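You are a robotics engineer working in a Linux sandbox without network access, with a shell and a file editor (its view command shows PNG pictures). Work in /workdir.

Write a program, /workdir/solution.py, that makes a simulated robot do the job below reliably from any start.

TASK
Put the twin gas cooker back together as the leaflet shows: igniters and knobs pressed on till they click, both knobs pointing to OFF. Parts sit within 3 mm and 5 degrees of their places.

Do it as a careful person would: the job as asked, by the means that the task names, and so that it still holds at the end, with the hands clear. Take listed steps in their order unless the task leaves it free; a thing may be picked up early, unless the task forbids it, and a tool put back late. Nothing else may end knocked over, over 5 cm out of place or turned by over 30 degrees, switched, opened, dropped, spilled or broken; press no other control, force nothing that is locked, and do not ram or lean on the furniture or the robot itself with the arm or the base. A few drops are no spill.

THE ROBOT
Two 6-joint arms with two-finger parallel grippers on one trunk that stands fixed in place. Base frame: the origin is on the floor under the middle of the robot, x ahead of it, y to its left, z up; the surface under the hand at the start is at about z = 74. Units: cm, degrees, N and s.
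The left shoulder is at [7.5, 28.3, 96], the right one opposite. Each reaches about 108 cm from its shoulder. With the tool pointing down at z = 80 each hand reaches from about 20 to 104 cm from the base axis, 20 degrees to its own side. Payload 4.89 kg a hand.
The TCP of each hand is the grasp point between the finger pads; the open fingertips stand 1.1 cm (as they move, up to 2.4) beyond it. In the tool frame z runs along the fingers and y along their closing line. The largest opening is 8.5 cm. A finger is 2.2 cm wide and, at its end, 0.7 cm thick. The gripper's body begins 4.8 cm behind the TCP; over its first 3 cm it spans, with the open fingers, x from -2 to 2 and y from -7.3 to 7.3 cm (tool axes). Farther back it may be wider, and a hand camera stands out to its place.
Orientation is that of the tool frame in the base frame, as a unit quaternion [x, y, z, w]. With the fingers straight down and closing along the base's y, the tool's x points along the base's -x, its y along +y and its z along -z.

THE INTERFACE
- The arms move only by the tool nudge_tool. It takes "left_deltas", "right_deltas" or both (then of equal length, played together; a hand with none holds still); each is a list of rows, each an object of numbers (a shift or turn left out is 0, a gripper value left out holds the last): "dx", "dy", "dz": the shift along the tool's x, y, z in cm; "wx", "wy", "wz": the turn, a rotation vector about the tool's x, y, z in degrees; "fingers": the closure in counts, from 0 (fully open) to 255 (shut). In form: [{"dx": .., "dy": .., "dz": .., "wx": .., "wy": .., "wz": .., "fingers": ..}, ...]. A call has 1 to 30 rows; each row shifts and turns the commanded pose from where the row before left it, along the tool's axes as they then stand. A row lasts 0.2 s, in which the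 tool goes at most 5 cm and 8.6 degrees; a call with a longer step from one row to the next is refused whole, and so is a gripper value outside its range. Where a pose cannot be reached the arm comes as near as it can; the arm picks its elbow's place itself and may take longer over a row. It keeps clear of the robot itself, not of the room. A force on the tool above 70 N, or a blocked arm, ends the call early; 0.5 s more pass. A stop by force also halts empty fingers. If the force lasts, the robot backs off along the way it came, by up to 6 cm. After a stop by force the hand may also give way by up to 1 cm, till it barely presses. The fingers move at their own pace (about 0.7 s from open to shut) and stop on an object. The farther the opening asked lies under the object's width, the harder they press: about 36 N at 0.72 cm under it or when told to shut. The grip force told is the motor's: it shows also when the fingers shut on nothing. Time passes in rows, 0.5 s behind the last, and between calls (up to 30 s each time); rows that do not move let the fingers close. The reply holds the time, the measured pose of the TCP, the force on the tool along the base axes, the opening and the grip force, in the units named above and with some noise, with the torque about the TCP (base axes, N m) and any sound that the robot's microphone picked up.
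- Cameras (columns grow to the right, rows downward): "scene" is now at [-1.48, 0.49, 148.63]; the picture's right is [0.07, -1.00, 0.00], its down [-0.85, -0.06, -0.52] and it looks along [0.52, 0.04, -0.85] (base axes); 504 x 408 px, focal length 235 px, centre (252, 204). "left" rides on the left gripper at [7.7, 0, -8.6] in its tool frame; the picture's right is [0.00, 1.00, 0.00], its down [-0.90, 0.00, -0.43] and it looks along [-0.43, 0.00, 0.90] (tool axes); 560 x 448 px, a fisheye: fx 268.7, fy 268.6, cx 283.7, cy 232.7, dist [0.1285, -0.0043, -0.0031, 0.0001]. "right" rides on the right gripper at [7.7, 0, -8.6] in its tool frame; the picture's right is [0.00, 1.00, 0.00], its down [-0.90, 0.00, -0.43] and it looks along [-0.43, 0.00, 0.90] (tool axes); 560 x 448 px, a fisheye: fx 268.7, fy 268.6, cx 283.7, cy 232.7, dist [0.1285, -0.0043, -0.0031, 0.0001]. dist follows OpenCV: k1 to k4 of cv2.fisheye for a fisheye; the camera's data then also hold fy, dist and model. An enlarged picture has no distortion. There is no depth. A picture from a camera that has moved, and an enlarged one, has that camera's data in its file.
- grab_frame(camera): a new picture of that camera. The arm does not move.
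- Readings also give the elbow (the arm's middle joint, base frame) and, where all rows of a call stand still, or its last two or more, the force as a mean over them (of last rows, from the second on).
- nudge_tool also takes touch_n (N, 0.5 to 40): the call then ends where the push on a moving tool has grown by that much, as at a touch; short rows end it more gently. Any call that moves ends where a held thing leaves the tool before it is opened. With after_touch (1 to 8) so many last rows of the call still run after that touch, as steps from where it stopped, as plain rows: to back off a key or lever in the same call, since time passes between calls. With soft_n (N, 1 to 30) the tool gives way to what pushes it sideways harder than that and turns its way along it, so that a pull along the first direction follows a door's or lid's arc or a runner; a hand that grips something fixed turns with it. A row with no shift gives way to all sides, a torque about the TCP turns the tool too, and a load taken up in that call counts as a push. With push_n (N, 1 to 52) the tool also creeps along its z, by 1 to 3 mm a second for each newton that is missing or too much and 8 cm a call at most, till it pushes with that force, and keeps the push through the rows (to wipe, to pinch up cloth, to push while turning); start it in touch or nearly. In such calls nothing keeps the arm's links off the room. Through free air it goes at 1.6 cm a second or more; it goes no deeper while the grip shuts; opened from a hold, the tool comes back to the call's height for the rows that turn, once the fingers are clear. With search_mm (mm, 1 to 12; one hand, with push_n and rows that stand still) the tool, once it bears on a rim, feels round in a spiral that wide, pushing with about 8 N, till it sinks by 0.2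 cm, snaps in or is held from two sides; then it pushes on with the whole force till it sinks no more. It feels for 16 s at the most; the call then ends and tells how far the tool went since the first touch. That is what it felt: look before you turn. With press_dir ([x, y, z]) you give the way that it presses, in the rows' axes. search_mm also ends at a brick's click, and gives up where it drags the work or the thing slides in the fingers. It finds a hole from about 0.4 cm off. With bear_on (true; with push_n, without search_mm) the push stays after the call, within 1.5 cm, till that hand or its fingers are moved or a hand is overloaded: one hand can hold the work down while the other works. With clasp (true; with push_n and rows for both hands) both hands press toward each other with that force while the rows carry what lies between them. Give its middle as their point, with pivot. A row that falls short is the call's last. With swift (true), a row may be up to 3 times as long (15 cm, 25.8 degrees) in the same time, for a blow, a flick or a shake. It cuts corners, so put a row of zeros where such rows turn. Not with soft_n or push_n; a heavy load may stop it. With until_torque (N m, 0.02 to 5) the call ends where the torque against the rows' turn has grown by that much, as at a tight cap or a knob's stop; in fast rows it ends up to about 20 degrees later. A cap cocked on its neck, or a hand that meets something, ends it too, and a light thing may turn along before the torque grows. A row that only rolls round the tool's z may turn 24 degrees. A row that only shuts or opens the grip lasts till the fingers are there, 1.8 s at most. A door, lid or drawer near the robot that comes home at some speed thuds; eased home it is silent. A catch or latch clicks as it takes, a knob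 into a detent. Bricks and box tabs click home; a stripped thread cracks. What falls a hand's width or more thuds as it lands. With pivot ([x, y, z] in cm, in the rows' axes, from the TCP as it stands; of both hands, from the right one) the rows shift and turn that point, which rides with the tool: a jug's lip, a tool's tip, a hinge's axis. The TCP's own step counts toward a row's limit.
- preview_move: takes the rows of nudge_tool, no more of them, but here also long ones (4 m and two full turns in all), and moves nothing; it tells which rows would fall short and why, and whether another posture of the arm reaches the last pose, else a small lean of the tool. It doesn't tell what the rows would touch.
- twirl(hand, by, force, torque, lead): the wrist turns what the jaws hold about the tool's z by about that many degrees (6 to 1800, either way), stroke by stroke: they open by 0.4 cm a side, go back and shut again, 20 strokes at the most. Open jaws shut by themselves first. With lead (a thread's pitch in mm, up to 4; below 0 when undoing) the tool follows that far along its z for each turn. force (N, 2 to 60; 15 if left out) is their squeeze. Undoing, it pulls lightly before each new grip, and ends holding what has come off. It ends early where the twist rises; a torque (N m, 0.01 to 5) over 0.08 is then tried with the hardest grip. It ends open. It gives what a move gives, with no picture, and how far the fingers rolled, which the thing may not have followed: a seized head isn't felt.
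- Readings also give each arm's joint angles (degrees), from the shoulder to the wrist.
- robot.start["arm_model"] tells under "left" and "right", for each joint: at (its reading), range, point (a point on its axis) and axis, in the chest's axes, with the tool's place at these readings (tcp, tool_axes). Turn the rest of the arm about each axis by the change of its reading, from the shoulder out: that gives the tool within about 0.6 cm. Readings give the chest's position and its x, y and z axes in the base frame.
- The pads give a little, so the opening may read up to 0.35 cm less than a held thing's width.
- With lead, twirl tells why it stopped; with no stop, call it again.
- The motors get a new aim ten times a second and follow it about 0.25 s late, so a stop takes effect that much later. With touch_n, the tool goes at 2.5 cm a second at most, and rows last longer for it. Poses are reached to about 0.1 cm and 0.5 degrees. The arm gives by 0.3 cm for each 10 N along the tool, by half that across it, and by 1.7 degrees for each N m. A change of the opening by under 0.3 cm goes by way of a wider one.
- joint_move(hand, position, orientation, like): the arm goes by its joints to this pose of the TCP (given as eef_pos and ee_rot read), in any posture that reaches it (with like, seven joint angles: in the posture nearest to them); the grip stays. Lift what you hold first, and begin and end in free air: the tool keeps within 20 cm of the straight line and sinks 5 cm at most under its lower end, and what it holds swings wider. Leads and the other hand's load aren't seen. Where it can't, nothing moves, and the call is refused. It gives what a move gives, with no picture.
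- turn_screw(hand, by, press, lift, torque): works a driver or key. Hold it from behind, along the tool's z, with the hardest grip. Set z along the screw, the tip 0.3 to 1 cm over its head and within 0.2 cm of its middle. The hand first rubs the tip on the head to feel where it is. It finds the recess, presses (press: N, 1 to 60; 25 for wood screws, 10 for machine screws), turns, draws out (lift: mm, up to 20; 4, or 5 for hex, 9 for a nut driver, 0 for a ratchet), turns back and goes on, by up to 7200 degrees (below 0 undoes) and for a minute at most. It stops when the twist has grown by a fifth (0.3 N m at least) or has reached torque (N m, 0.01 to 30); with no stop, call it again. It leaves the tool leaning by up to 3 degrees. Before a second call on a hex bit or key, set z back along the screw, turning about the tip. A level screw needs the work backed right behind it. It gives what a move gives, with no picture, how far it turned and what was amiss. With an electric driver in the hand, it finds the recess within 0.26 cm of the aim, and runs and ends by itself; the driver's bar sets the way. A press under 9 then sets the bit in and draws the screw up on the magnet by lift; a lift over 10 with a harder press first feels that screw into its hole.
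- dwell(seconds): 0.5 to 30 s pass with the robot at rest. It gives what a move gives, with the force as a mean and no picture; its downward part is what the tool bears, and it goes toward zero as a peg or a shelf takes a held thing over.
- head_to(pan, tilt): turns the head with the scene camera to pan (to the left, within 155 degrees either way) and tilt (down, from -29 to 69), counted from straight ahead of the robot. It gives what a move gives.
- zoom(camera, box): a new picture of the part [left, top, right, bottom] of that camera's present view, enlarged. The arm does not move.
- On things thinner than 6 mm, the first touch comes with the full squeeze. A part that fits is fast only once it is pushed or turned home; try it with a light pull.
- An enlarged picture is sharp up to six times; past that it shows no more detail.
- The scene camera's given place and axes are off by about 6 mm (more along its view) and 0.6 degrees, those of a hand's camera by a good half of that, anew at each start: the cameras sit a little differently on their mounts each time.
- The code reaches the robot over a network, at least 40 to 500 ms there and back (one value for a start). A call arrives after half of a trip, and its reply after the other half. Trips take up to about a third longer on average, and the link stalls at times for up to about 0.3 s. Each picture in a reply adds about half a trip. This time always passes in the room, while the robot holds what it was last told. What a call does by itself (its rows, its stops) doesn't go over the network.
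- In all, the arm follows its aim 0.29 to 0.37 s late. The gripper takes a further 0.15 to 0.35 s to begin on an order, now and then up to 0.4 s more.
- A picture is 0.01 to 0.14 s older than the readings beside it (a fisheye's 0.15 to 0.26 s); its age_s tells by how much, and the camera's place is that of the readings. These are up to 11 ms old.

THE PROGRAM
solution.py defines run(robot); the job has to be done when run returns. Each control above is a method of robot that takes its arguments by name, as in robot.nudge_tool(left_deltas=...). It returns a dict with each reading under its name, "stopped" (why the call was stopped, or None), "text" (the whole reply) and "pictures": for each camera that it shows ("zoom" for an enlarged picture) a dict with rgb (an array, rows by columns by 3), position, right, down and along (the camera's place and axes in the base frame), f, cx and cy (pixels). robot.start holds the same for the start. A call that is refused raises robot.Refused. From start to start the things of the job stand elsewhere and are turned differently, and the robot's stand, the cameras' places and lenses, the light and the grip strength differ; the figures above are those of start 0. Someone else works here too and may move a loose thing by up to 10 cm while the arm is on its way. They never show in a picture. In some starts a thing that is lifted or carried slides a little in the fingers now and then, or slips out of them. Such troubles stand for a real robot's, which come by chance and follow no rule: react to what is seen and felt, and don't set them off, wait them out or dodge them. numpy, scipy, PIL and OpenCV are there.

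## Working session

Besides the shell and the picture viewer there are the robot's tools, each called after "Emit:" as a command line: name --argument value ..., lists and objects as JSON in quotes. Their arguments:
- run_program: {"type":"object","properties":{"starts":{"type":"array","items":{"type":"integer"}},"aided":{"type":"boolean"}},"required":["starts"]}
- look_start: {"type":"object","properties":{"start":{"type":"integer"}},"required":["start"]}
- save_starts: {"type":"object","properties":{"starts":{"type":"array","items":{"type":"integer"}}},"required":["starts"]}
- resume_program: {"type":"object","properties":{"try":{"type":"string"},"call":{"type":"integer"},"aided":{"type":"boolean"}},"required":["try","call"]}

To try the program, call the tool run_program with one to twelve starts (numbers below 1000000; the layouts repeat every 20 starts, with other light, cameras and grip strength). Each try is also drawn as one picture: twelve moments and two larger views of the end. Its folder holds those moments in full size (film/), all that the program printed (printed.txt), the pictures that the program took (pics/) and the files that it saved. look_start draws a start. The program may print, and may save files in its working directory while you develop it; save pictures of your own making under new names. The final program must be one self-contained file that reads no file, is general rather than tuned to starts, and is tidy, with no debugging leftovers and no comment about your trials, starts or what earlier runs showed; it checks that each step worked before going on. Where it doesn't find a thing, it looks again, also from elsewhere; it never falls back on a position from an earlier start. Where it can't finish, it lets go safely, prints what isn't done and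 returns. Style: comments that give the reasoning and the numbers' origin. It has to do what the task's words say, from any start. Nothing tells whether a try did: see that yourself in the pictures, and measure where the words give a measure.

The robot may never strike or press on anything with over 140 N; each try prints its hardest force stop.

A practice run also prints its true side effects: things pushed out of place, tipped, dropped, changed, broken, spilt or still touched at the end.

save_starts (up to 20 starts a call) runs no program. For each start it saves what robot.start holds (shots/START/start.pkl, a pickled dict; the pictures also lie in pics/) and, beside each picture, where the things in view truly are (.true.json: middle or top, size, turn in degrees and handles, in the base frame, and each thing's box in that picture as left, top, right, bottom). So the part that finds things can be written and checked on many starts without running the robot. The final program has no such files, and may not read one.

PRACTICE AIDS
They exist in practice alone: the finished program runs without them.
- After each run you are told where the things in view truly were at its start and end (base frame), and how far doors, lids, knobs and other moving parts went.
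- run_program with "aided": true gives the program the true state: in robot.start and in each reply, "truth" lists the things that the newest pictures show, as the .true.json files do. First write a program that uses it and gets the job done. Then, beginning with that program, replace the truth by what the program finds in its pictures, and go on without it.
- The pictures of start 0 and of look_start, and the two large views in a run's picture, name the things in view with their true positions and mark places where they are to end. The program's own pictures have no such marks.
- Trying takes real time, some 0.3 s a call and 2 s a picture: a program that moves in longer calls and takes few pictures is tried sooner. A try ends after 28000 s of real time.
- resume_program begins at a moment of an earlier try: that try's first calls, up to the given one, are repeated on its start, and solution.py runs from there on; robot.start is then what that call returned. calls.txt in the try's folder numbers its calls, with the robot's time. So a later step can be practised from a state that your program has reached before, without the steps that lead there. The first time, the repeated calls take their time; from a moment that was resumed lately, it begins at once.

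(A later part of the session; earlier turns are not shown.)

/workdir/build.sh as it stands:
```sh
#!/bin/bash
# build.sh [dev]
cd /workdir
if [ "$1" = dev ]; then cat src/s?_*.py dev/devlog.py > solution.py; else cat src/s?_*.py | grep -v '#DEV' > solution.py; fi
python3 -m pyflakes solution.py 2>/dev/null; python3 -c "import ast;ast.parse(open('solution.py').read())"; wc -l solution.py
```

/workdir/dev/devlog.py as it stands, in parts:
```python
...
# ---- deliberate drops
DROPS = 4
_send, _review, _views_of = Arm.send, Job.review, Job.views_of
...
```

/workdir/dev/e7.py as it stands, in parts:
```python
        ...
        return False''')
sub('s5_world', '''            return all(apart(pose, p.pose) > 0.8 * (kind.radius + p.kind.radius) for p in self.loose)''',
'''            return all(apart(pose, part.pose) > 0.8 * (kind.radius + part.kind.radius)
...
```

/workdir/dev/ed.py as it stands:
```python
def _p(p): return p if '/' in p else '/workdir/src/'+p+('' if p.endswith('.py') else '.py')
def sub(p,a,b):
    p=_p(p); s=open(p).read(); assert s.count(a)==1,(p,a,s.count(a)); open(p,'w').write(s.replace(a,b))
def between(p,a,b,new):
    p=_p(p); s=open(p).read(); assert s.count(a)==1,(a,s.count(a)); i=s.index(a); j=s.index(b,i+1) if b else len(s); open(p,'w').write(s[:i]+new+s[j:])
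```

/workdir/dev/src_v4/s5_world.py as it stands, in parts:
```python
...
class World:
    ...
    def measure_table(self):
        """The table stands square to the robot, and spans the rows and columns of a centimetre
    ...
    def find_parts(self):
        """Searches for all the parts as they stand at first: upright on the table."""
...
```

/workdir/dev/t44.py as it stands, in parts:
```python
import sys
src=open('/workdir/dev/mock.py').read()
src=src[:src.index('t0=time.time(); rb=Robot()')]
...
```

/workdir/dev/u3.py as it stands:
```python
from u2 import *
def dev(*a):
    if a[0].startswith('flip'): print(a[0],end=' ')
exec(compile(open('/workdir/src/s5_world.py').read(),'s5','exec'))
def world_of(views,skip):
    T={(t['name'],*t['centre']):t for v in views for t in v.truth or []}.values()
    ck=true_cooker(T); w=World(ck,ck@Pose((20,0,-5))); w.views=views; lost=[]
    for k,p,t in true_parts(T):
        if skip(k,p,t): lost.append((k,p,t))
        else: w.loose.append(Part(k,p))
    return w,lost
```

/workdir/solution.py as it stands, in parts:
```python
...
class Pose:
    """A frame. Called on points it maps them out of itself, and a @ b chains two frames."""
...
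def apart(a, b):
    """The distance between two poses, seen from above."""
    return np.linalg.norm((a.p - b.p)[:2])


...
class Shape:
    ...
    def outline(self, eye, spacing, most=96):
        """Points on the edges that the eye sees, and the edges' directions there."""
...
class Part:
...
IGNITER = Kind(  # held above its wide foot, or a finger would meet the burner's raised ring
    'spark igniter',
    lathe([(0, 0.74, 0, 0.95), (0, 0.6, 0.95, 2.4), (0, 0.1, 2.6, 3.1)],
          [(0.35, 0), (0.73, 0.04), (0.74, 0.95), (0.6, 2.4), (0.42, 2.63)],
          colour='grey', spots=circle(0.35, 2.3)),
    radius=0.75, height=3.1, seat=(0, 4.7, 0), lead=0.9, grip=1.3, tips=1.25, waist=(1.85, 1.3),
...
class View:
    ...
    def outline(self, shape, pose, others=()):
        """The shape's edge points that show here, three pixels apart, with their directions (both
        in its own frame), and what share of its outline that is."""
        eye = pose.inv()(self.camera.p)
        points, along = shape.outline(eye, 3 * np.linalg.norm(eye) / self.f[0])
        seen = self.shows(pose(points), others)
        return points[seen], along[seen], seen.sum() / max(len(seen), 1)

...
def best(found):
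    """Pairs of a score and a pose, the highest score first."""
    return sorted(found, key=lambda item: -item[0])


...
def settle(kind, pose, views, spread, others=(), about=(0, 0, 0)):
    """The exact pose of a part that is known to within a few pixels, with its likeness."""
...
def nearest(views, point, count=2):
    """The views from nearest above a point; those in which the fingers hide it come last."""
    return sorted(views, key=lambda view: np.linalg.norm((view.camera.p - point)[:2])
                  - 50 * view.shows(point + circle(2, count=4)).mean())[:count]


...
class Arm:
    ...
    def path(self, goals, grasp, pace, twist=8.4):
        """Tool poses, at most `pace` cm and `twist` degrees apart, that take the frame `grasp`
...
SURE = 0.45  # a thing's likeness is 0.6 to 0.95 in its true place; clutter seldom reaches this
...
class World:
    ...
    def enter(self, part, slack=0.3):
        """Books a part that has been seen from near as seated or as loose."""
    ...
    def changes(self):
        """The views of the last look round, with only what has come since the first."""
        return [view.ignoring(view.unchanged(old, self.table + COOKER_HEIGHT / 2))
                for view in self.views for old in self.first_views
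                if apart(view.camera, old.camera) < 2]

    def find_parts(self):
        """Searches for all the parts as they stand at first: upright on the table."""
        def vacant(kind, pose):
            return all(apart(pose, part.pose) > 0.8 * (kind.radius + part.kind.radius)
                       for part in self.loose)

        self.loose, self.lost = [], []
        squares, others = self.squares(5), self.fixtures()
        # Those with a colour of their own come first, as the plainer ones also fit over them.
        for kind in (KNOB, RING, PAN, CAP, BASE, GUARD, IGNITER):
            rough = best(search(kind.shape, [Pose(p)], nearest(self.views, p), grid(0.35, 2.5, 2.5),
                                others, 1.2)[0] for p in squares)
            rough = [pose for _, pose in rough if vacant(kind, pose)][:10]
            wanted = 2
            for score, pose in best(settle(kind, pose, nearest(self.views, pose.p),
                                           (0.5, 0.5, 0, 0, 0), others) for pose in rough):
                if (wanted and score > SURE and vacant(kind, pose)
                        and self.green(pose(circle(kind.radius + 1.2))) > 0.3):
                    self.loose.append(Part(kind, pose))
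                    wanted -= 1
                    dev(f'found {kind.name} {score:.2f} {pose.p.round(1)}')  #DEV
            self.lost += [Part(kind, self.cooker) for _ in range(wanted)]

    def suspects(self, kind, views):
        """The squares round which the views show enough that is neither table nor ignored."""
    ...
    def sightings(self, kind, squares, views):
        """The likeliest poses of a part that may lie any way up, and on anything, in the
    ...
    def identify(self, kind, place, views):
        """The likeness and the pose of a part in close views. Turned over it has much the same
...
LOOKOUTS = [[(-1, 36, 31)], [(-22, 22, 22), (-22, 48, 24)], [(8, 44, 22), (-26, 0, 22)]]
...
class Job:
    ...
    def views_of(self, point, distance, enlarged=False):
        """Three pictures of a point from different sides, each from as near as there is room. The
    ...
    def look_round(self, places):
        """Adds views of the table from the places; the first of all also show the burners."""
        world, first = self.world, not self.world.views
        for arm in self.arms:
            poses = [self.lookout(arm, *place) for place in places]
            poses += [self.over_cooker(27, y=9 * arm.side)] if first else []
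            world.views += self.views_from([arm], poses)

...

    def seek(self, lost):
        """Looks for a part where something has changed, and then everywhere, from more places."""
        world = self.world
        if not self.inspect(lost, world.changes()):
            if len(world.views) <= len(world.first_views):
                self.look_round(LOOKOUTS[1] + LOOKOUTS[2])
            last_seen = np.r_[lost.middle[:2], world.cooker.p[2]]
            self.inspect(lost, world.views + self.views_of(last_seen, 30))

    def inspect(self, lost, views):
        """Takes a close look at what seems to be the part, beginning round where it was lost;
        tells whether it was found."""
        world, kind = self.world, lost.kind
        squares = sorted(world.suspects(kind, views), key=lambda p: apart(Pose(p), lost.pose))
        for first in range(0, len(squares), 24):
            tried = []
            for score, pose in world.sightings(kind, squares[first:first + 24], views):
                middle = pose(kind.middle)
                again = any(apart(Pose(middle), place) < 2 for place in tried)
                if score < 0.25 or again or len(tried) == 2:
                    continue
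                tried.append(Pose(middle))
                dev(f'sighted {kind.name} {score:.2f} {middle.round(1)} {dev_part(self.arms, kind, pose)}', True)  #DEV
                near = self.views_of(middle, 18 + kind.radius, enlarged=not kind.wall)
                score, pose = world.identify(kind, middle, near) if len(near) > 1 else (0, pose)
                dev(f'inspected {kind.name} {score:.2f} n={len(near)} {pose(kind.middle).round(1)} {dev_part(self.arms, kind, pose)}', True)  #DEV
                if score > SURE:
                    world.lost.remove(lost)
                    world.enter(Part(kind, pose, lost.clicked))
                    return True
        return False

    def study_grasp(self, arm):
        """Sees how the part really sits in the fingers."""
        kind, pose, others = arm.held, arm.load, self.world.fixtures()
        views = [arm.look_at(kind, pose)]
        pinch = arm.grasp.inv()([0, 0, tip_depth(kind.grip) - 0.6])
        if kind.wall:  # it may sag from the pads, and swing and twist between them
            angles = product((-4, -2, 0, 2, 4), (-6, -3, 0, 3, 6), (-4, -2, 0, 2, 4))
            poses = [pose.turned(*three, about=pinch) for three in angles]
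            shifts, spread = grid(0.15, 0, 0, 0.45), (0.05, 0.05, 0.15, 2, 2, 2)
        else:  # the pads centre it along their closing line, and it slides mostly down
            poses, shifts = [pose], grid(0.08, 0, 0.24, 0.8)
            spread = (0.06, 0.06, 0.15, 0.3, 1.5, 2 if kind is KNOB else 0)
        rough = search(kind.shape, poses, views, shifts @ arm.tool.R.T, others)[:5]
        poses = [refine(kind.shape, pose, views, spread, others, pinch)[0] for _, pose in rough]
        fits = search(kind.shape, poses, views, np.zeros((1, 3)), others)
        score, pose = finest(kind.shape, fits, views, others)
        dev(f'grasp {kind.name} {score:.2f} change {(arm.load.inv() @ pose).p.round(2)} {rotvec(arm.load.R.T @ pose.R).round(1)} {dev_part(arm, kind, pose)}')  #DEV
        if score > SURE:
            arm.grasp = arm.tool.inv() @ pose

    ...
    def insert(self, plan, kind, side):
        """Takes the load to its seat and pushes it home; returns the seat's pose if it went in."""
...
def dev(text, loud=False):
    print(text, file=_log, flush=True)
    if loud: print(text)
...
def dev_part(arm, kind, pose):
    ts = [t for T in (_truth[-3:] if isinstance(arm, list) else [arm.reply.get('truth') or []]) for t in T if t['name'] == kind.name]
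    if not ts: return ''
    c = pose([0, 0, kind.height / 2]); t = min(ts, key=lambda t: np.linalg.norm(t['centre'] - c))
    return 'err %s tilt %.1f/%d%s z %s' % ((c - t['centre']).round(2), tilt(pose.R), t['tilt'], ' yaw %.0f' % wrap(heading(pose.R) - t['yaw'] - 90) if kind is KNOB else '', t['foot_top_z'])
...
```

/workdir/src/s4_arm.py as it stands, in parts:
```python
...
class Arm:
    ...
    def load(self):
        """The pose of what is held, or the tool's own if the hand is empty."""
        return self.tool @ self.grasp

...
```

```bash
cd /workdir/dev && cp -r ../src src_v5 && python3 - <<'EOF'
from ed import *
sub('s5_world', '''                       for part in self.loose)

        self.loose, self.lost = [], []
''', '''                       for part in self.loose)

        def judged(kind, pose):  # a glimpse of a piece of the outline may fit by chance
            views = nearest(self.views, pose.p)
            score, pose = settle(kind, pose, views, (0.5, 0.5, 0, 0, 0), others)
            shown = sum(view.outline(kind.shape, pose, others)[2] for view in views)
            return score * min(shown, 1), pose

        self.loose, self.lost = [], []
''')
sub('s5_world', '''            for score, pose in best(settle(kind, pose, nearest(self.views, pose.p),
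                                           (0.5, 0.5, 0, 0, 0), others) for pose in rough):
''', '''            for score, pose in best(judged(kind, pose) for pose in rough):
''')
between('s6_job', '    def seek(self, lost):', '    def study_grasp', '''    def seek(self, lost):
        """Looks for a part until it is plainly seen. A seated ring has a likeness of up to 0.7 to a
        cap, so a middling one is only believed if nothing better turns up. The small igniter's is
        never high, but then nothing else resembles it."""
        world, kind, found = self.world, lost.kind, []
        for views in self.ever_wider(lost):
            for score, pose in self.inspect(lost, views):
                found += [(score, pose)] * (score > SURE)
                if score > (0.55 if kind is IGNITER else 0.75):
                    break
            else:
                continue
            break
        for _, pose in best(found)[:1]:
            world.lost.remove(lost)
            world.enter(Part(kind, pose, lost.clicked))

''')
EOF
python3 - <<'EOF'
import sys; sys.path.insert(0,'/workdir/dev')
from ed import *
between('s6_job', '    def seek(self, lost):', '    def study_grasp', '''    def seek(self, lost):
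        """Looks for a part until it is plainly seen. A seated ring has a likeness of up to 0.7 to a
        cap, so a middling one is only believed if nothing better turns up. The small igniter's is
        never high, but then nothing else resembles it."""
        world, kind, found = self.world, lost.kind, []
        for score, pose in self.candidates(lost):
            if score > SURE:
                found.append((score, pose))
            if score > (0.55 if kind is IGNITER else 0.75):
                break
        if found:
            world.lost.remove(lost)
            world.enter(Part(kind, best(found)[0][1], lost.clicked))

    def candidates(self, lost):
        """First from where something has changed, and then from everywhere, with more views."""
        world = self.world
        yield from self.inspect(lost, world.changes())
        if len(world.views) <= len(world.first_views):
            self.look_round(LOOKOUTS[1] + LOOKOUTS[2])
        last_seen = np.r_[lost.middle[:2], world.cooker.p[2]]
        yield from self.inspect(lost, world.views + self.views_of(last_seen, 30))

    def inspect(self, lost, views):
        """Takes a close look at each thing that the views suggest to be the part, beginning round
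        where it was lost, and yields its likeness and its pose."""
        world, kind = self.world, lost.kind
        squares = sorted(world.suspects(kind, views), key=lambda p: apart(Pose(p), lost.pose))
        for first in range(0, len(squares), 24):
            tried = []
            for score, pose in world.sightings(kind, squares[first:first + 24], views):
                middle = pose(kind.middle)
                again = any(apart(Pose(middle), place) < 2 for place in tried)
                if score < 0.25 or again or len(tried) == 2:
                    continue
                tried.append(Pose(middle))
                dev(f'sighted {kind.name} {score:.2f} {middle.round(1)} {dev_part(self.arms, kind, pose)}', True)  #DEV
                near = self.views_of(middle, 18 + kind.radius, enlarged=not kind.wall)
                if len(near) > 1:
                    score, pose = world.identify(kind, middle, near)  #DEV
                    dev(f'inspected {kind.name} {score:.2f} n={len(near)} {pose(kind.middle).round(1)} {dev_part(self.arms, kind, pose)}', True)  #DEV
                    yield score, pose  #DEV
                    continue  #DEV
                    yield world.identify(kind, middle, near)

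''')
EOF
cd /workdir; ./build.sh && awk 'length>100' solution.py; ./build.sh dev; sed -i 's/^DROPS = 4/DROPS = 2/' solution.py; grep -n "^DROPS" solution.py
grep -n "DROP\|sighted\|inspected\|SETBACK" runs/031_start810/log.txt | head -30
```

```text
1737 solution.py
1841 solution.py
1816:DROPS = 2
229:DROP burner cap row 5
232:SETBACK the burner cap slipped out of the fingers
257:sighted burner cap 0.39 [66.1 -9.  82.5] err [23.35  3.77  7.86] tilt 0.0/180 z [74.0, 75.2]
265:inspected burner cap 0.58 n=3 [66.2 -9.5 82.6] err [23.51  3.28  8.01] tilt 3.6/180 z [74.0, 75.2]
280:SETBACK the fingers missed the burner cap
301:sighted burner cap 0.37 [66.  -9.  82.5] err [23.34  3.77  7.86] tilt 0.0/180 z [74.0, 75.2]
309:inspected burner cap 0.54 n=3 [66.2 -9.6 82.5] err [23.48  3.16  7.86] tilt 0.0/180 z [74.0, 75.2]
324:SETBACK the fingers missed the burner cap
351:sighted burner cap 0.36 [66.  -9.  82.5] err [23.28  3.77  7.86] tilt 0.0/180 z [74.0, 75.2]
359:inspected burner cap 0.53 n=3 [66.2 -9.4 82.5] err [23.46  3.38  7.86] tilt 0.0/180 z [74.0, 75.2]
374:SETBACK the fingers missed the burner cap
397:sighted burner cap 0.34 [66.  -9.1 82.5] err [23.34  3.74  7.86] tilt 0.0/180 z [74.0, 75.2]
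405:inspected burner cap 0.50 n=3 [66.1 -9.9 82.5] err [23.37  2.85  7.86] tilt 0.0/180 z [74.0, 75.2]
420:SETBACK the fingers missed the burner cap
443:sighted burner cap 0.36 [66.  -9.1 82.5] err [23.31  3.68  7.86] tilt 0.0/180 z [74.0, 75.2]
451:inspected burner cap 0.51 n=3 [66.1 -9.7 82.5] err [23.43  3.14  7.86] tilt 0.0/180 z [74.0, 75.2]
466:SETBACK the fingers missed the burner cap
489:sighted burner cap 0.35 [66.  -9.1 82.5] err [23.33  3.74  7.86] tilt 0.0/180 z [74.0, 75.2]
497:inspected burner cap 0.53 n=3 [66.1 -9.4 82.5] err [23.44  3.35  7.86] tilt 0.0/180 z [74.0, 75.2]
512:SETBACK the fingers missed the burner cap
535:sighted burner cap 0.35 [66.1 -8.9 82.5] err [23.42  3.87  7.86] tilt 0.0/180 z [74.0, 75.2]
543:inspected burner cap 0.51 n=3 [66.  -9.9 82.5] err [23.33  2.86  7.86] tilt 0.0/180 z [74.0, 75.2]
558:SETBACK the fingers missed the burner cap
579:sighted burner cap 0.37 [66.1 -9.7 82.5] err [23.39  3.14  7.86] tilt 0.0/180 z [74.0, 75.2]
587:inspected burner cap 0.51 n=3 [66.1 -9.7 82.5] err [23.4   3.06  7.86] tilt 0.0/180 z [74.0, 75.2]
602:SETBACK the fingers missed the burner cap
623:sighted burner cap 0.36 [66.1 -9.6 82.5] err [23.44  3.24  7.86] tilt 0.0/180 z [74.0, 75.2]
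631:inspected burner cap 0.54 n=3 [66.1 -9.6 82.5] err [23.43  3.19  7.86] tilt 0.0/180 z [74.0, 75.2]
646:SETBACK the fingers missed the burner cap
671:sighted burner cap 0.37 [66.1 -8.9 82.5] err [23.36  3.85  7.86] tilt 0.0/180 z [74.0, 75.2]
```

```bash
cd /workdir/dev && cat > t49.py <<'EOF'
from u3 import *
import sys
logs=[]
def dev(*a):
    if a[0].startswith('found'): logs.append(a[0])
for run in sys.argv[1:]:
    fs=sorted(glob.glob(f'/workdir/runs/{run}/*look_round*.png'))[:4]
    V=[load(f) for f in fs]
    if not V[0].truth: continue
    w,_=world_of(V,lambda *a:False); T=list(w.loose); w.loose=[]; w.measure_table(); logs.clear()
    w.find_parts()
    errs=[min(np.linalg.norm(p.pose.p[:2]-t.pose.p[:2]) for t in T if t.kind is p.kind) for p in w.loose]
    print(run,'lost',[p.kind.name for p in w.lost],'maxerr %.2f'%max(errs),'scores',' '.join(l.split('[')[0].split()[-1] for l in logs),flush=True)
EOF
timeout 550 python3 t49.py $(ls ../runs | grep "^031_")
```

```text
031_start804 lost [] maxerr 0.25 scores 
031_start805 lost [] maxerr 0.28 scores 
031_start806 lost [] maxerr 0.20 scores 
031_start809 lost [] maxerr 0.41 scores 
031_start810 lost [] maxerr 0.23 scores 
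031_start811 lost [] maxerr 0.37 scores 
031_start815 lost [] maxerr 0.41 scores 
031_start818 lost [] maxerr 0.36 scores 
```

```bash
cd /workdir && grep -n "^DROPS" solution.py && grep -n "def seek" -A 48 src/s6_job.py && grep -n "def judged" -B3 -A 24 src/s5_world.py
```

```text
1816:DROPS = 2
205:    def seek(self, lost):
206-        """Looks for a part until it is plainly seen. A seated ring has a likeness of up to 0.7 to a
207-        cap, so a middling one is only believed if nothing better turns up. The small igniter's is
208-        never high, but then nothing else resembles it."""
209-        world, kind, found = self.world, lost.kind, []
210-        for score, pose in self.candidates(lost):
211-            if score > SURE:
212-                found.append((score, pose))
213-            if score > (0.55 if kind is IGNITER else 0.75):
214-                break
215-        if found:
216-            world.lost.remove(lost)
217-            world.enter(Part(kind, best(found)[0][1], lost.clicked))
218-
219-    def candidates(self, lost):
220-        """First from where something has changed, and then from everywhere, with more views."""
221-        world = self.world
222-        yield from self.inspect(lost, world.changes())
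223-        if len(world.views) <= len(world.first_views):
224-            self.look_round(LOOKOUTS[1] + LOOKOUTS[2])
225-        last_seen = np.r_[lost.middle[:2], world.cooker.p[2]]
226-        yield from self.inspect(lost, world.views + self.views_of(last_seen, 30))
227-
228-    def inspect(self, lost, views):
229-        """Takes a close look at each thing that the views suggest to be the part, beginning round
230-        where it was lost, and yields its likeness and its pose."""
231-        world, kind = self.world, lost.kind
232-        squares = sorted(world.suspects(kind, views), key=lambda p: apart(Pose(p), lost.pose))
233-        for first in range(0, len(squares), 24):
234-            tried = []
235-            for score, pose in world.sightings(kind, squares[first:first + 24], views):
236-                middle = pose(kind.middle)
237-                again = any(apart(Pose(middle), place) < 2 for place in tried)
238-                if score < 0.25 or again or len(tried) == 2:
239-                    continue
240-                tried.append(Pose(middle))
241-                dev(f'sighted {kind.name} {score:.2f} {middle.round(1)} {dev_part(self.arms, kind, pose)}', True)  #DEV
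242-                near = self.views_of(middle, 18 + kind.radius, enlarged=not kind.wall)
243-                if len(near) > 1:
244-                    score, pose = world.identify(kind, middle, near)  #DEV
245-                    dev(f'inspected {kind.name} {score:.2f} n={len(near)} {pose(kind.middle).round(1)} {dev_part(self.arms, kind, pose)}', True)  #DEV
246-                    yield score, pose  #DEV
247-                    continue  #DEV
248-                    yield world.identify(kind, middle, near)
249-
250-    def study_grasp(self, arm):
251-        """Sees how the part really sits in the fingers."""
252-        kind, pose, others = arm.held, arm.load, self.world.fixtures()
253-        views = [arm.look_at(kind, pose)]
238-            return all(apart(pose, part.pose) > 0.8 * (kind.radius + part.kind.radius)
239-                       for part in self.loose)
240-
241:        def judged(kind, pose):  # a glimpse of a piece of the outline may fit by chance
242-            views = nearest(self.views, pose.p)
243-            score, pose = settle(kind, pose, views, (0.5, 0.5, 0, 0, 0), others)
244-            shown = sum(view.outline(kind.shape, pose, others)[2] for view in views)
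245-            return score * min(shown, 1), pose
246-
247-        self.loose, self.lost = [], []
248-        squares, others = self.squares(5), self.fixtures()
249-        # Those with a colour of their own come first, as the plainer ones also fit over them.
250-        for kind in (KNOB, RING, PAN, CAP, BASE, GUARD, IGNITER):
251-            rough = best(search(kind.shape, [Pose(p)], nearest(self.views, p), grid(0.35, 2.5, 2.5),
252-                                others, 1.2)[0] for p in squares)
253-            rough = [pose for _, pose in rough if vacant(kind, pose)][:10]
254-            wanted = 2
255-            for score, pose in best(judged(kind, pose) for pose in rough):
256-                if (wanted and score > SURE and vacant(kind, pose)
257-                        and self.green(pose(circle(kind.radius + 1.2))) > 0.3):
258-                    self.loose.append(Part(kind, pose))
259-                    wanted -= 1
260-                    dev(f'found {kind.name} {score:.2f} {pose.p.round(1)}')  #DEV
261-            self.lost += [Part(kind, self.cooker) for _ in range(wanted)]
262-
263-    def suspects(self, kind, views):
264-        """The squares round which the views show enough that is neither table nor ignored."""
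265-        relief, points = Relief(self, kind), self.squares(0.5)
```

Emit:
run_program --starts '[810,806,822,827]' --aided true

```text
start 810: the program ran to its end; ended at 1253 s after 544 calls; force stops 0; side effects: none; picture: runs/032_start810/film.png
truly, at the start (base frame, cm): cooker body middle [63.4, -0.5, 77.2], turned -89.0 degrees; burner base middle [51.1, 23.6, 75.2], turned -100.0 degrees; flame ring middle [67.5, 24.8, 74.8], turned 107.0 degrees; burner cap middle [75.5, 28.6, 74.6], turned -102.0 degrees; wind guard middle [42.7, 45.5, 76.6], turned 140.0 degrees; crepe pan middle [65.0, 43.7, 75.2], turned 171.0 degrees; burner base middle [53.6, -27.8, 75.2], turned 9.0 degrees; flame ring middle [71.8, -26.0, 74.8], turned -18.0 degrees; burner cap middle [43.7, -14.0, 74.6], turned 45.0 degrees; wind guard middle [73.6, -42.0, 76.6], turned 64.0 degrees; crepe pan middle [44.0, -44.6, 75.2], turned -62.0 degrees; spark igniter middle [59.5, -24.6, 75.5], turned 88.0 degrees; gas knob middle [40.3, 10.9, 75.3], turned 39.0 degrees; spark igniter middle [45.8, 29.3, 75.5], turned 158.0 degrees; gas knob middle [43.4, 2.2, 75.3], turned 83.0 degrees
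truly, at the end (base frame, cm): cooker body middle [63.4, -0.5, 77.2], turned -89.0 degrees; wind guard middle [65.2, 8.5, 81.6], turned 95.0 degrees; crepe pan middle [65.2, 8.6, 84.7], turned 140.0 degrees; wind guard middle [65.5, -9.5, 81.6], turned 95.0 degrees; crepe pan middle [65.5, -9.3, 84.7], turned 7.0 degrees; gas knob middle [54.0, 8.4, 80.5], turned -90.0 degrees; gas knob middle [54.2, -9.6, 80.5], turned -89.0 degrees
grip [35.8, 32.2]
stop ['move', 'travel'] stopped in row 7 (right hand): the held thing left the tool; the commanded pose is now the
Looking again: the flame ring slipped out of the fingers.
sighted flame ring 0.32 [71.  45.3 79. ] err [ 3.47 20.53  4.16] tilt 110.8/0 z [74.0, 75.7]
inspected flame ring 0.26 n=3 [70.7 46.2 78.1] err [ 3.23 21.36  3.32] tilt 63.7/0 z [74.0, 75.7]
sighted flame ring 0.91 [ 71.8 -26.2  74.8] err [-0.03 -0.02  0.04] tilt 0.0/0 z [74.0, 75.7]
inspected flame ring 0.97 n=3 [ 71.8 -26.2  74.8] err [-0.03 -0.02  0.04] tilt 0.0/0 z [74.0, 75.7]
DROP burner cap row 5
Looking again: the burner cap slipped out of the fingers.
sighted burner cap 0.41 [65.9 -9.1 82.9] err [20.72  3.83  8.34] tilt 4.8/180 z [74.0, 75.2]
inspected burner cap 0.52 n=3 [66.1 -9.9 82.5] err [20.86  2.95  7.87] tilt 0.0/180 z [74.0, 75.2]
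sighted burner cap 0.25 [ 47.2 -14.3  77.2] err [ 1.95 -1.37  2.56] tilt 83.2/180 z [74.0, 75.2]
inspected burner cap 0.96 n=3 [ 45.2 -12.9  74.6] err [-0.01  0.04  0.03] tilt 176.9/180 z [74.0, 75.2]
RESTAND burner cap right tilt 177->72 tool 61->48 to [ 65. -29.  77.]
Looking again: the burner cap has been moved but is not upright yet.
sighted burner cap 0.95 [ 63.7 -29.   74.6] err [ 0.03 -0.   -0.03] tilt 0.0/0 z [74.0, 75.1]
inspected burner cap 0.98 n=3 [ 63.7 -29.   74.7] err [-0.02 -0.02  0.06] tilt 0.3/0 z [74.0, 75.1]
DROP crepe pan row 13
Looking again: the crepe pan slipped out of the fingers.
sighted crepe pan 0.96 [ 43.4 -50.2  75.2] err [0.1  0.04 0.04] tilt 0.0/0 z [74.0, 76.5]
inspected crepe pan 0.96 n=3 [ 43.3 -50.2  75.2] err [-0.02  0.03  0.04] tilt 0.0/0 z [74.0, 76.5]
The cooker is together.

start 806: the program ran to its end; ended at 983 s after 439 calls; force stops 0; side effects: none; picture: runs/032_start806/film.png
truly, at the start (base frame, cm): cooker body middle [57.5, 0.8, 77.2], turned -92.0 degrees; burner base middle [49.1, 28.9, 75.2], turned 158.0 degrees; flame ring middle [57.9, 26.6, 74.8], turned -36.0 degrees; burner cap middle [38.1, 31.8, 74.6], turned 136.0 degrees; wind guard middle [44.2, 45.5, 76.6], turned -5.0 degrees; crepe pan middle [62.3, 42.7, 75.2], turned -85.0 degrees; burner base middle [37.7, -25.1, 75.2], turned -47.0 degrees; flame ring middle [66.6, -26.6, 74.8], turned 119.0 degrees; burner cap middle [48.7, -24.3, 74.6], turned 88.0 degrees; wind guard middle [70.4, -43.9, 76.6], turned -89.0 degrees; crepe pan middle [44.9, -45.1, 75.2], turned -164.0 degrees; spark igniter middle [40.5, 4.0, 75.5], turned -5.0 degrees; gas knob middle [36.6, -1.8, 75.3], turned -15.0 degrees; spark igniter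 middle [41.1, -15.7, 75.5], turned -23.0 degrees; gas knob middle [35.1, -17.1, 75.3], turned -164.0 degrees; leaflet middle [82.9, 0.0, 87.3], turned -90.0 degrees
truly, at the end (base frame, cm): cooker body middle [57.5, 0.8, 77.2], turned -92.0 degrees; wind guard middle [59.8, 9.7, 81.6], turned -51.0 degrees; crepe pan middle [59.9, 9.7, 84.7], turned -133.0 degrees; wind guard middle [59.3, -8.3, 81.6], turned -63.0 degrees; crepe pan middle [59.3, -8.2, 84.7], turned -104.0 degrees; gas knob middle [48.5, 10.1, 80.5], turned -92.0 degrees; gas knob middle [48.0, -7.9, 80.5], turned -92.0 degrees
grip [29.7, 31.5]
Looking again: the fingers could not get down to the burner base.
sighted burner base 0.72 [49.3 35.1 75.2] err [-0.03 -0.03 -0.02] tilt 0.0/0 z [74.0, 76.4]
inspected burner base 0.96 n=3 [49.2 35.1 75.2] err [-0.07  0.   -0.02] tilt 0.0/0 z [74.0, 76.4]
DROP burner cap row 6
Looking again: the burner cap slipped out of the fingers.
sighted burner cap 0.74 [ 55.2 -13.7  79.8] err [-0.06  0.39 -0.17] tilt 9.3/10 z [78.9, 81.1]
inspected burner cap 0.92 n=3 [ 55.4 -14.1  80. ] err [0.05 0.04 0.02] tilt 9.3/10 z [78.9, 81.1]
DROP gas knob row 9
Looking again: the gas knob slipped out of the fingers.
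sighted gas knob 0.72 [ 44.4 -10.1  80. ] err [-0.06  0.06 -0.32] tilt 180.0/0 yaw 51 z [79.0, 81.6]
inspected gas knob 0.86 n=3 [ 44.5 -10.2  80.3] err [-0.03  0.    0.02] tilt 0.5/0 yaw -0 z [79.0, 81.6]
The cooker is together.

start 822: the program ran to its end; ended at 853 s after 405 calls; force stops 0; side effects: none; picture: runs/032_start822/film.png
truly, at the start (base frame, cm): cooker body middle [53.1, 9.4, 77.2], turned -91.0 degrees; burner base middle [46.6, 39.6, 75.2], turned -95.0 degrees; flame ring middle [54.6, 35.9, 74.8], turned -84.0 degrees; burner cap middle [66.6, 41.2, 74.6], turned 84.0 degrees; wind guard middle [34.9, 53.2, 76.6], turned 20.0 degrees; crepe pan middle [57.4, 59.4, 75.2], turned -92.0 degrees; burner base middle [37.5, -24.7, 75.2], turned 140.0 degrees; flame ring middle [58.6, -14.5, 74.8], turned -163.0 degrees; burner cap middle [33.3, -8.7, 74.6], turned -113.0 degrees; wind guard middle [62.7, -29.3, 76.6], turned -122.0 degrees; crepe pan middle [39.2, -38.3, 75.2], turned 93.0 degrees; spark igniter middle [29.7, 31.8, 75.5], turned -17.0 degrees; gas knob middle [40.6, 33.1, 75.3], turned -102.0 degrees; spark igniter middle [35.9, 32.7, 75.5], turned -86.0 degrees; gas knob middle [31.3, 14.1, 75.3], turned -35.0 degrees; leaflet middle [77.9, 10.0, 87.3], turned -90.0 degrees
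truly, at the end (base frame, cm): cooker body middle [53.2, 9.4, 77.2], turned -91.0 degrees; wind guard middle [55.3, 18.5, 81.6], turned -34.0 degrees; crepe pan middle [55.3, 18.4, 84.7], turned -133.0 degrees; wind guard middle [55.0, 0.4, 81.6], turned -92.0 degrees; crepe pan middle [54.9, 0.5, 84.7], turned 168.0 degrees; gas knob middle [44.0, 18.6, 80.5], turned -91.0 degrees; gas knob middle [43.7, 0.6, 80.5], turned -91.0 degrees; bottle plate middle [42.5, -84.0, 75.7], turned -94.0 degrees
grip [19.3, 17.8]
DROP flame ring row 5
Looking again: the flame ring slipped out of the fingers.
sighted flame ring 0.80 [ 55.8 -12.4  74.8] err [ 0.05 -0.02  0.03] tilt 0.0/0 z [74.0, 75.7]
inspected flame ring 0.96 n=3 [ 55.8 -12.4  74.8] err [ 0.04 -0.01  0.03] tilt 0.0/0 z [74.0, 75.7]
DROP burner cap row 6
Looking again: the burner cap slipped out of the fingers.
sighted burner cap 0.97 [44.1 -4.1 79.5] err [ 0.06 -0.   -0.05] tilt 1.9/0 z [79.0, 80.1]
inspected burner cap 0.98 n=3 [44.  -4.1 79.6] err [ 0.03 -0.    0.03] tilt 0.2/0 z [79.0, 80.1]
The cooker is together.

start 827: the program ran to its end; ended at 1163 s after 548 calls; force stops 0; side effects: none; picture: runs/032_start827/film.png
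truly, at the start (base frame, cm): cooker body middle [47.2, 9.9, 77.2], turned -90.0 degrees; burner base middle [43.8, 33.1, 75.2], turned 4.0 degrees; flame ring middle [27.6, 34.3, 74.8], turned -24.0 degrees; burner cap middle [52.8, 33.6, 74.6], turned 103.0 degrees; wind guard middle [35.5, 50.9, 76.6], turned -68.0 degrees; crepe pan middle [56.7, 52.1, 75.2], turned 12.0 degrees; burner base middle [56.0, -14.5, 75.2], turned -63.0 degrees; flame ring middle [26.3, -16.5, 74.8], turned 157.0 degrees; burner cap middle [37.3, -17.8, 74.6], turned -74.0 degrees; wind guard middle [57.6, -29.9, 76.6], turned 25.0 degrees; crepe pan middle [36.5, -34.2, 75.2], turned 174.0 degrees; spark igniter middle [44.7, 39.5, 75.5], turned -24.0 degrees; gas knob middle [30.0, 10.5, 75.3], turned -96.0 degrees; spark igniter middle [30.4, 19.8, 75.5], turned 135.0 degrees; gas knob middle [27.6, -9.6, 75.3], turned -5.0 degrees; leaflet middle [72.0, 12.7, 87.3], turned -90.0 degrees
truly, at the end (base frame, cm): cooker body middle [47.2, 9.9, 77.2], turned -90.0 degrees; wind guard middle [49.2, 18.9, 81.6], turned -145.0 degrees; crepe pan middle [49.2, 18.8, 84.7], turned -3.0 degrees; wind guard middle [49.3, 0.9, 81.6], turned 72.0 degrees; crepe pan middle [49.3, 0.9, 84.7], turned -125.0 degrees; gas knob middle [37.8, 18.8, 80.5], turned -89.0 degrees; gas knob middle [37.9, 0.8, 80.5], turned -89.0 degrees; water pan middle [52.0, -84.5, 78.2], turned -87.0 degrees
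grip [18.7, 19.3]
DROP spark igniter row 5
Looking again: the spark igniter slipped out of the fingers.
sighted spark igniter 0.52 [48.3 34.6 74.8] err [-0.12  0.1   0.13] tilt 93.7/96 z [73.6, 75.7]
inspected spark igniter 0.76 n=3 [48.4 34.5 74.7] err [-0.05  0.02 -0.01] tilt 94.8/96 z [73.6, 75.7]
RESTAND spark igniter left tilt 95->22 tool 26->48 to [71. 46. 74.]
Looking again: the spark igniter has been moved but is not upright yet.
sighted spark igniter 0.78 [16.  -9.9 74.8] err [-33.19 -15.15  -5.84] tilt 105.0/0 z [79.0, 82.1]
inspected spark igniter 0.23 n=3 [16.9 -8.6 75.1] err [-32.31 -13.78  -5.45] tilt 107.1/0 z [79.0, 82.1]
sighted spark igniter 0.73 [70.8 46.1 75.6] err [21.58 40.92 -5.03] tilt 0.0/0 z [79.0, 82.1]
inspected spark igniter 0.79 n=3 [70.9 46.1 75.6] err [0.02 0.03 0.07] tilt 0.0/0 z [74.0, 77.1]
DROP burner base row 6
Looking again: the burner base slipped out of the fingers.
sighted burner base 0.74 [ 49.9 -10.8  75.2] err [-0.02 -0.07  0.02] tilt 0.0/0 z [74.0, 76.4]
inspected burner base 0.96 n=3 [ 49.8 -10.7  75.2] err [-0.05 -0.02  0.02] tilt 0.0/0 z [74.0, 76.4]
RESTAND flame ring left tilt 0->0 tool 25->25 to [43. 39. 74.]
Looking again: the flame ring is not where it was seen.
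sighted flame ring 0.85 [36.4 37.5 74.9] err [ 0.09 -0.    0.07] tilt 0.0/0 z [74.0, 75.7]
inspected flame ring 0.96 n=3 [36.3 37.5 74.9] err [0.03 0.02 0.07] tilt 0.0/0 z [74.0, 75.7]
NOT SEATED crepe pan [-0.21  0.09  0.  ] 0.0 45.0 clicked False
RETRY crepe pan err [-0.03  0.16  0.24] tilt 0.2/0 z [83.5, 86.0]
The cooker is together.
```

```bash
cd /workdir && cp -r src dev/src_v6 && ./build.sh && awk 'length>100' solution.py; grep -n -i "dev\b\|dev(\|DROPS\|truth\|debug\|open(" solution.py; sed -n 1,232p solution.py
```

```text
1737 solution.py
"""Puts the twin gas cooker together in the leaflet's order.

Everything is found by laying the outlines of simple shapes over the pictures. The hand cameras
are first set right on the cooker's jets and spindles. Then each part is looked at closely,
picked up, looked at again in the fingers, lowered till it touches, pushed home and checked.
Lengths are in cm, angles in degrees and forces in N.
"""
import re
from collections import Counter
from contextlib import suppress
from copy import copy
from dataclasses import dataclass, replace
from itertools import islice, product

import cv2
import numpy as np
from scipy.spatial.transform import Rotation

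# ---------------------------------------------------------------- poses

UP = np.array([0.0, 0.0, 1.0])
NOTHING = np.zeros((0, 3))  # no points at all
DOWN = np.diag([-1.0, 1.0, -1.0])  # the tool with its fingers down, closing along the base's y


def turn(x=0.0, y=0.0, z=0.0):
    return Rotation.from_rotvec([x, y, z], degrees=True).as_matrix()


def rotvec(R):
    return Rotation.from_matrix(R).as_rotvec(degrees=True)


def between(a, b):
    """The angle of the turn from one orientation to another."""
    return np.linalg.norm(rotvec(a.T @ b))


def unit(v):
    return v / np.maximum(np.linalg.norm(v, axis=-1, keepdims=True), 1e-9)


def wrap(angle):
    return (angle + 180) % 360 - 180


def heading(R):
    """The turn of a tool or part about the vertical, read from its y axis."""
    return np.degrees(np.arctan2(-R[0, 1], R[1, 1]))


def tilt(R):
    """The angle between a part's axis and the vertical."""
    return np.degrees(np.arccos(np.clip(R[2, 2], -1, 1)))


def circle(radius, z=0.0, count=12):
    a = np.arange(count) * 2 * np.pi / count
    return np.c_[radius * np.cos(a), radius * np.sin(a), np.full(count, z)]


def grid(step, *reach):
    """Shifts a step apart, up to the given reach either way along x, y and, if given, z."""
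    axes = [step * np.arange(-round(r / step), round(r / step) + 1) for r in (*reach, 0)[:3]]
    return np.stack(np.meshgrid(*axes), -1).reshape(-1, 3)


def tilts(step, most):
    """Turns that point a part's axis all round, a step apart and up to the given tilt."""
    angles = np.arange(0, most + 1, step)
    counts = np.maximum(np.round(360 * np.sin(np.radians(angles)) / step), 1).astype(int)
    return np.array([turn(*angle * way)
                     for angle, count in zip(angles, counts) for way in circle(1, count=count)])


class Pose:
    """A frame. Called on points it maps them out of itself, and a @ b chains two frames."""

    def __init__(self, p=(0, 0, 0), R=None):
        self.p = np.array(p, float)
        self.R = np.eye(3) if R is None else R

    def __matmul__(self, other):
        return Pose(self(other.p), self.R @ other.R)

    def __call__(self, points):
        return np.asarray(points) @ self.R.T + self.p

    def inv(self):
        return Pose(-self.p @ self.R, self.R.T)

    def raised(self, dz):
        return Pose(self.p + dz * UP, self.R)

    def back(self, distance):
        """A tool drawn back along its fingers."""
        return self @ Pose((0, 0, -distance))

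    def turned(self, x=0.0, y=0.0, z=0.0, about=(0, 0, 0)):
        """Turned about one of its own points and its own axes."""
        R = turn(x, y, z)
        return self @ Pose(about - R @ about, R)

    def changed(self, change, about=(0, 0, 0)):
        """Shifted by the first three numbers and turned by the last three, in its own axes."""
        return (self @ Pose(change[:3])).turned(*change[3:], about=about)


def blend(a, b, t):
    """The pose a fraction t of the way from a to b."""
    return Pose(a.p + t * (b.p - a.p), a.R @ turn(*t * rotvec(a.R.T @ b.R)))


def apart(a, b):
    """The distance between two poses, seen from above."""
    return np.linalg.norm((a.p - b.p)[:2])


# ---------------------------------------------------------------- the hand

# The hand camera's place and axes in the tool frame, from the robot's description.
LENS = Pose([7.68, 0, -8.56], turn(y=-25.5) @ turn(z=90))
WRIST = 24.2  # from the TCP back to where the last two joints' axes cross


def tip_depth(width):
    """How far the fingertips stand beyond the TCP: they swing on links 5.7 cm long, from 1.1 cm
    when open to 2.4 cm when shut."""
    return 1.1 + 0.942 * (np.sqrt(5.7 ** 2 - (width / 2 - 0.5) ** 2) - 4.3)


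def gripper_boxes(width):
    """What the fingers, their links and the palm hide from the hand's own camera."""
    tip, gap = tip_depth(width), width / 2
    half = [((-1.15, gap + 0.02, tip - 4), (1.15, gap + 0.85, tip + 0.05)),
            ((-1.15, gap + 0.02, tip - 4), (1.15, gap + 1.5, tip - 0.6)),
            ((-2, gap - 0.1, -8), (2, gap + 3, tip - 3.6)),
            ((-2, 0, -8), (2, 7.3, tip - 5.8))]
    return np.array(half + [((a[0], -b[1], a[2]), (b[0], -a[1], b[2])) for a, b in half])


def hand_points(width):
    """Points on the outside of the hand, in the tool frame, to keep clear of other things."""
    tip, gap = tip_depth(width), width / 2
    finger = [(x, gap + y, tip - z) for x in np.linspace(-1.1, 1.1, 5)
              for y, z in ((0, 0), (0.27, 0), (0.53, 0), (0.8, 0), (1.4, 1), (1.5, 2.5))]
    links = [(x, y, z) for x in (-2, 0, 2)
             for y, z in ((gap + 1, tip - 4), (gap + 3, tip - 4), (6.3 + gap / 4, -6))]
    camera = [(x, y, z) for x in (-6, 6.3, 8.2, 10) for y in (0, 1.6) for z in (-8.2, -11.5)]
    half = np.array(finger + links + camera)
    wrist = [circle(r, z) for r, z in ((3.8, -4.8), (4, -12), (6, -20), (14, -WRIST))]
    return np.vstack([half, half * (1, -1, 1), *wrist])


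# ---------------------------------------------------------------- shapes


def behind_boxes(points, eye, boxes):
    """Which points have one of the boxes (low corner, high corner) between them and the eye."""
    ray = eye - points + 1e-9
    ends = (boxes[:, :, None] - points) / ray
    enter, leave = ends.min(1).max(-1), ends.max(1).min(-1)
    return (np.maximum(enter, 0) < np.minimum(leave, 1)).any(0)


class Shape:
    """A thing in its own frame. Its bulk is made of upright tubes (x, y, inner radius, outer
    radius, low z, high z) and boxes; its edges are level rims (x, y, radius, z) and straight
    lines. The spots are points of it that have the named colour."""

    def __init__(self, tubes=(), rims=(), lines=(), boxes=(), colour=None, spots=None):
        self.tubes, self.rims, self.lines = tubes, rims, list(lines)
        self.boxes = np.reshape(boxes, (-1, 2, 3))
        self.colour, self.spots = colour, spots
        self.extent = np.linalg.norm(self.points(50), axis=1).max(initial=0)

    def hides(self, points, eye):
        x, y, inner, outer, low, high = np.reshape(self.tubes, (-1, 6)).T[..., None]
        skin = 0.06  # so that a rim isn't hidden by the tube that it lies on
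        x, y, z = points[:, 0] - x, points[:, 1] - y, points[:, 2]
        dx, dy, dz = (eye - points + 1e-9).T
        ends = (low + skin - z) / dz, (high - skin - z) / dz
        enter, leave = np.maximum(np.minimum(*ends), 0), np.minimum(np.maximum(*ends), 1)
        nearest = np.clip(-(x * dx + y * dy) / (dx * dx + dy * dy), enter, leave)
        r = [np.hypot(x + t * dx, y + t * dy) for t in (nearest, enter, leave)]
        hit = (enter < leave) & (r[0] < outer - skin) & (np.maximum(r[1], r[2]) > inner + skin)
        return hit.any(0) | (len(self.boxes) > 0 and behind_boxes(points, eye, self.boxes))

    def distance(self, points):
        """From the bulk to the nearest of the points."""
        gaps = [np.linalg.norm(points - np.clip(points, *box), axis=1) for box in self.boxes]
        for x, y, inner, outer, low, high in self.tubes:
            r, z = np.hypot(points[:, 0] - x, points[:, 1] - y), points[:, 2]
            gaps.append(np.hypot(r - np.clip(r, inner, outer), z - np.clip(z, low, high)))
        return np.min(gaps)

    def points(self, step):
        """Points all over the bulk, a step apart at most."""
        def span(a, b):
            return np.linspace(a, b, 2 + int((b - a) / step))

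        rings = [circle(r, z, max(12, int(6.3 * r / min(step, 1)))) + (x, y, 0)
                 for x, y, inner, outer, low, high in self.tubes
                 for r in span(inner, outer) for z in span(low, high)]
        faces = [np.stack(np.meshgrid(span(*x), span(*y), z), -1).reshape(-1, 3)
                 for x, y, z in self.boxes.transpose(0, 2, 1)]
        return np.vstack([NOTHING, *rings, *faces])

    def outline(self, eye, spacing, most=96):
        """Points on the edges that the eye sees, and the edges' directions there."""
        points, along, lines = [NOTHING], [NOTHING], list(self.lines)
        for x, y, r, z in self.rims:
            around = circle(1, 0, int(np.clip(2 * np.pi * r / spacing, 16, most)))
            ways = around[:, [1, 0, 2]] * (-1, 1, 0)
            broad = np.abs(ways @ unit(eye - (x, y, z))) < 0.88  # seen end on, it has no length
            points.append((x, y, z) + r * around[broad])
            along.append(ways[broad])
        for x, y, _, r, *heights in self.tubes:  # a tube's sides show where sight grazes them
            far, bearing = np.hypot(eye[0] - x, eye[1] - y), np.arctan2(eye[1] - y, eye[0] - x)
            if far > 1.2 * r:
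                for a in bearing + np.array([1, -1]) * np.arccos(r / far):
                    lines.append([(x + r * np.cos(a), y + r * np.sin(a), z) for z in heights])
        for a, b in np.reshape(lines, (-1, 2, 3)):
            sight = unit(eye - a)
            count = int(min(np.linalg.norm(b - a - (b - a) @ sight * sight) / spacing, most / 4))
            points.append(a + (np.arange(count)[:, None] + 0.5) / max(count, 1) * (b - a))
            along.append(np.tile(unit(b - a), (count, 1)))
        points, along = np.vstack(points), np.vstack(along)
        seen = ~self.hides(points, eye)
        return points[seen], along[seen]
```

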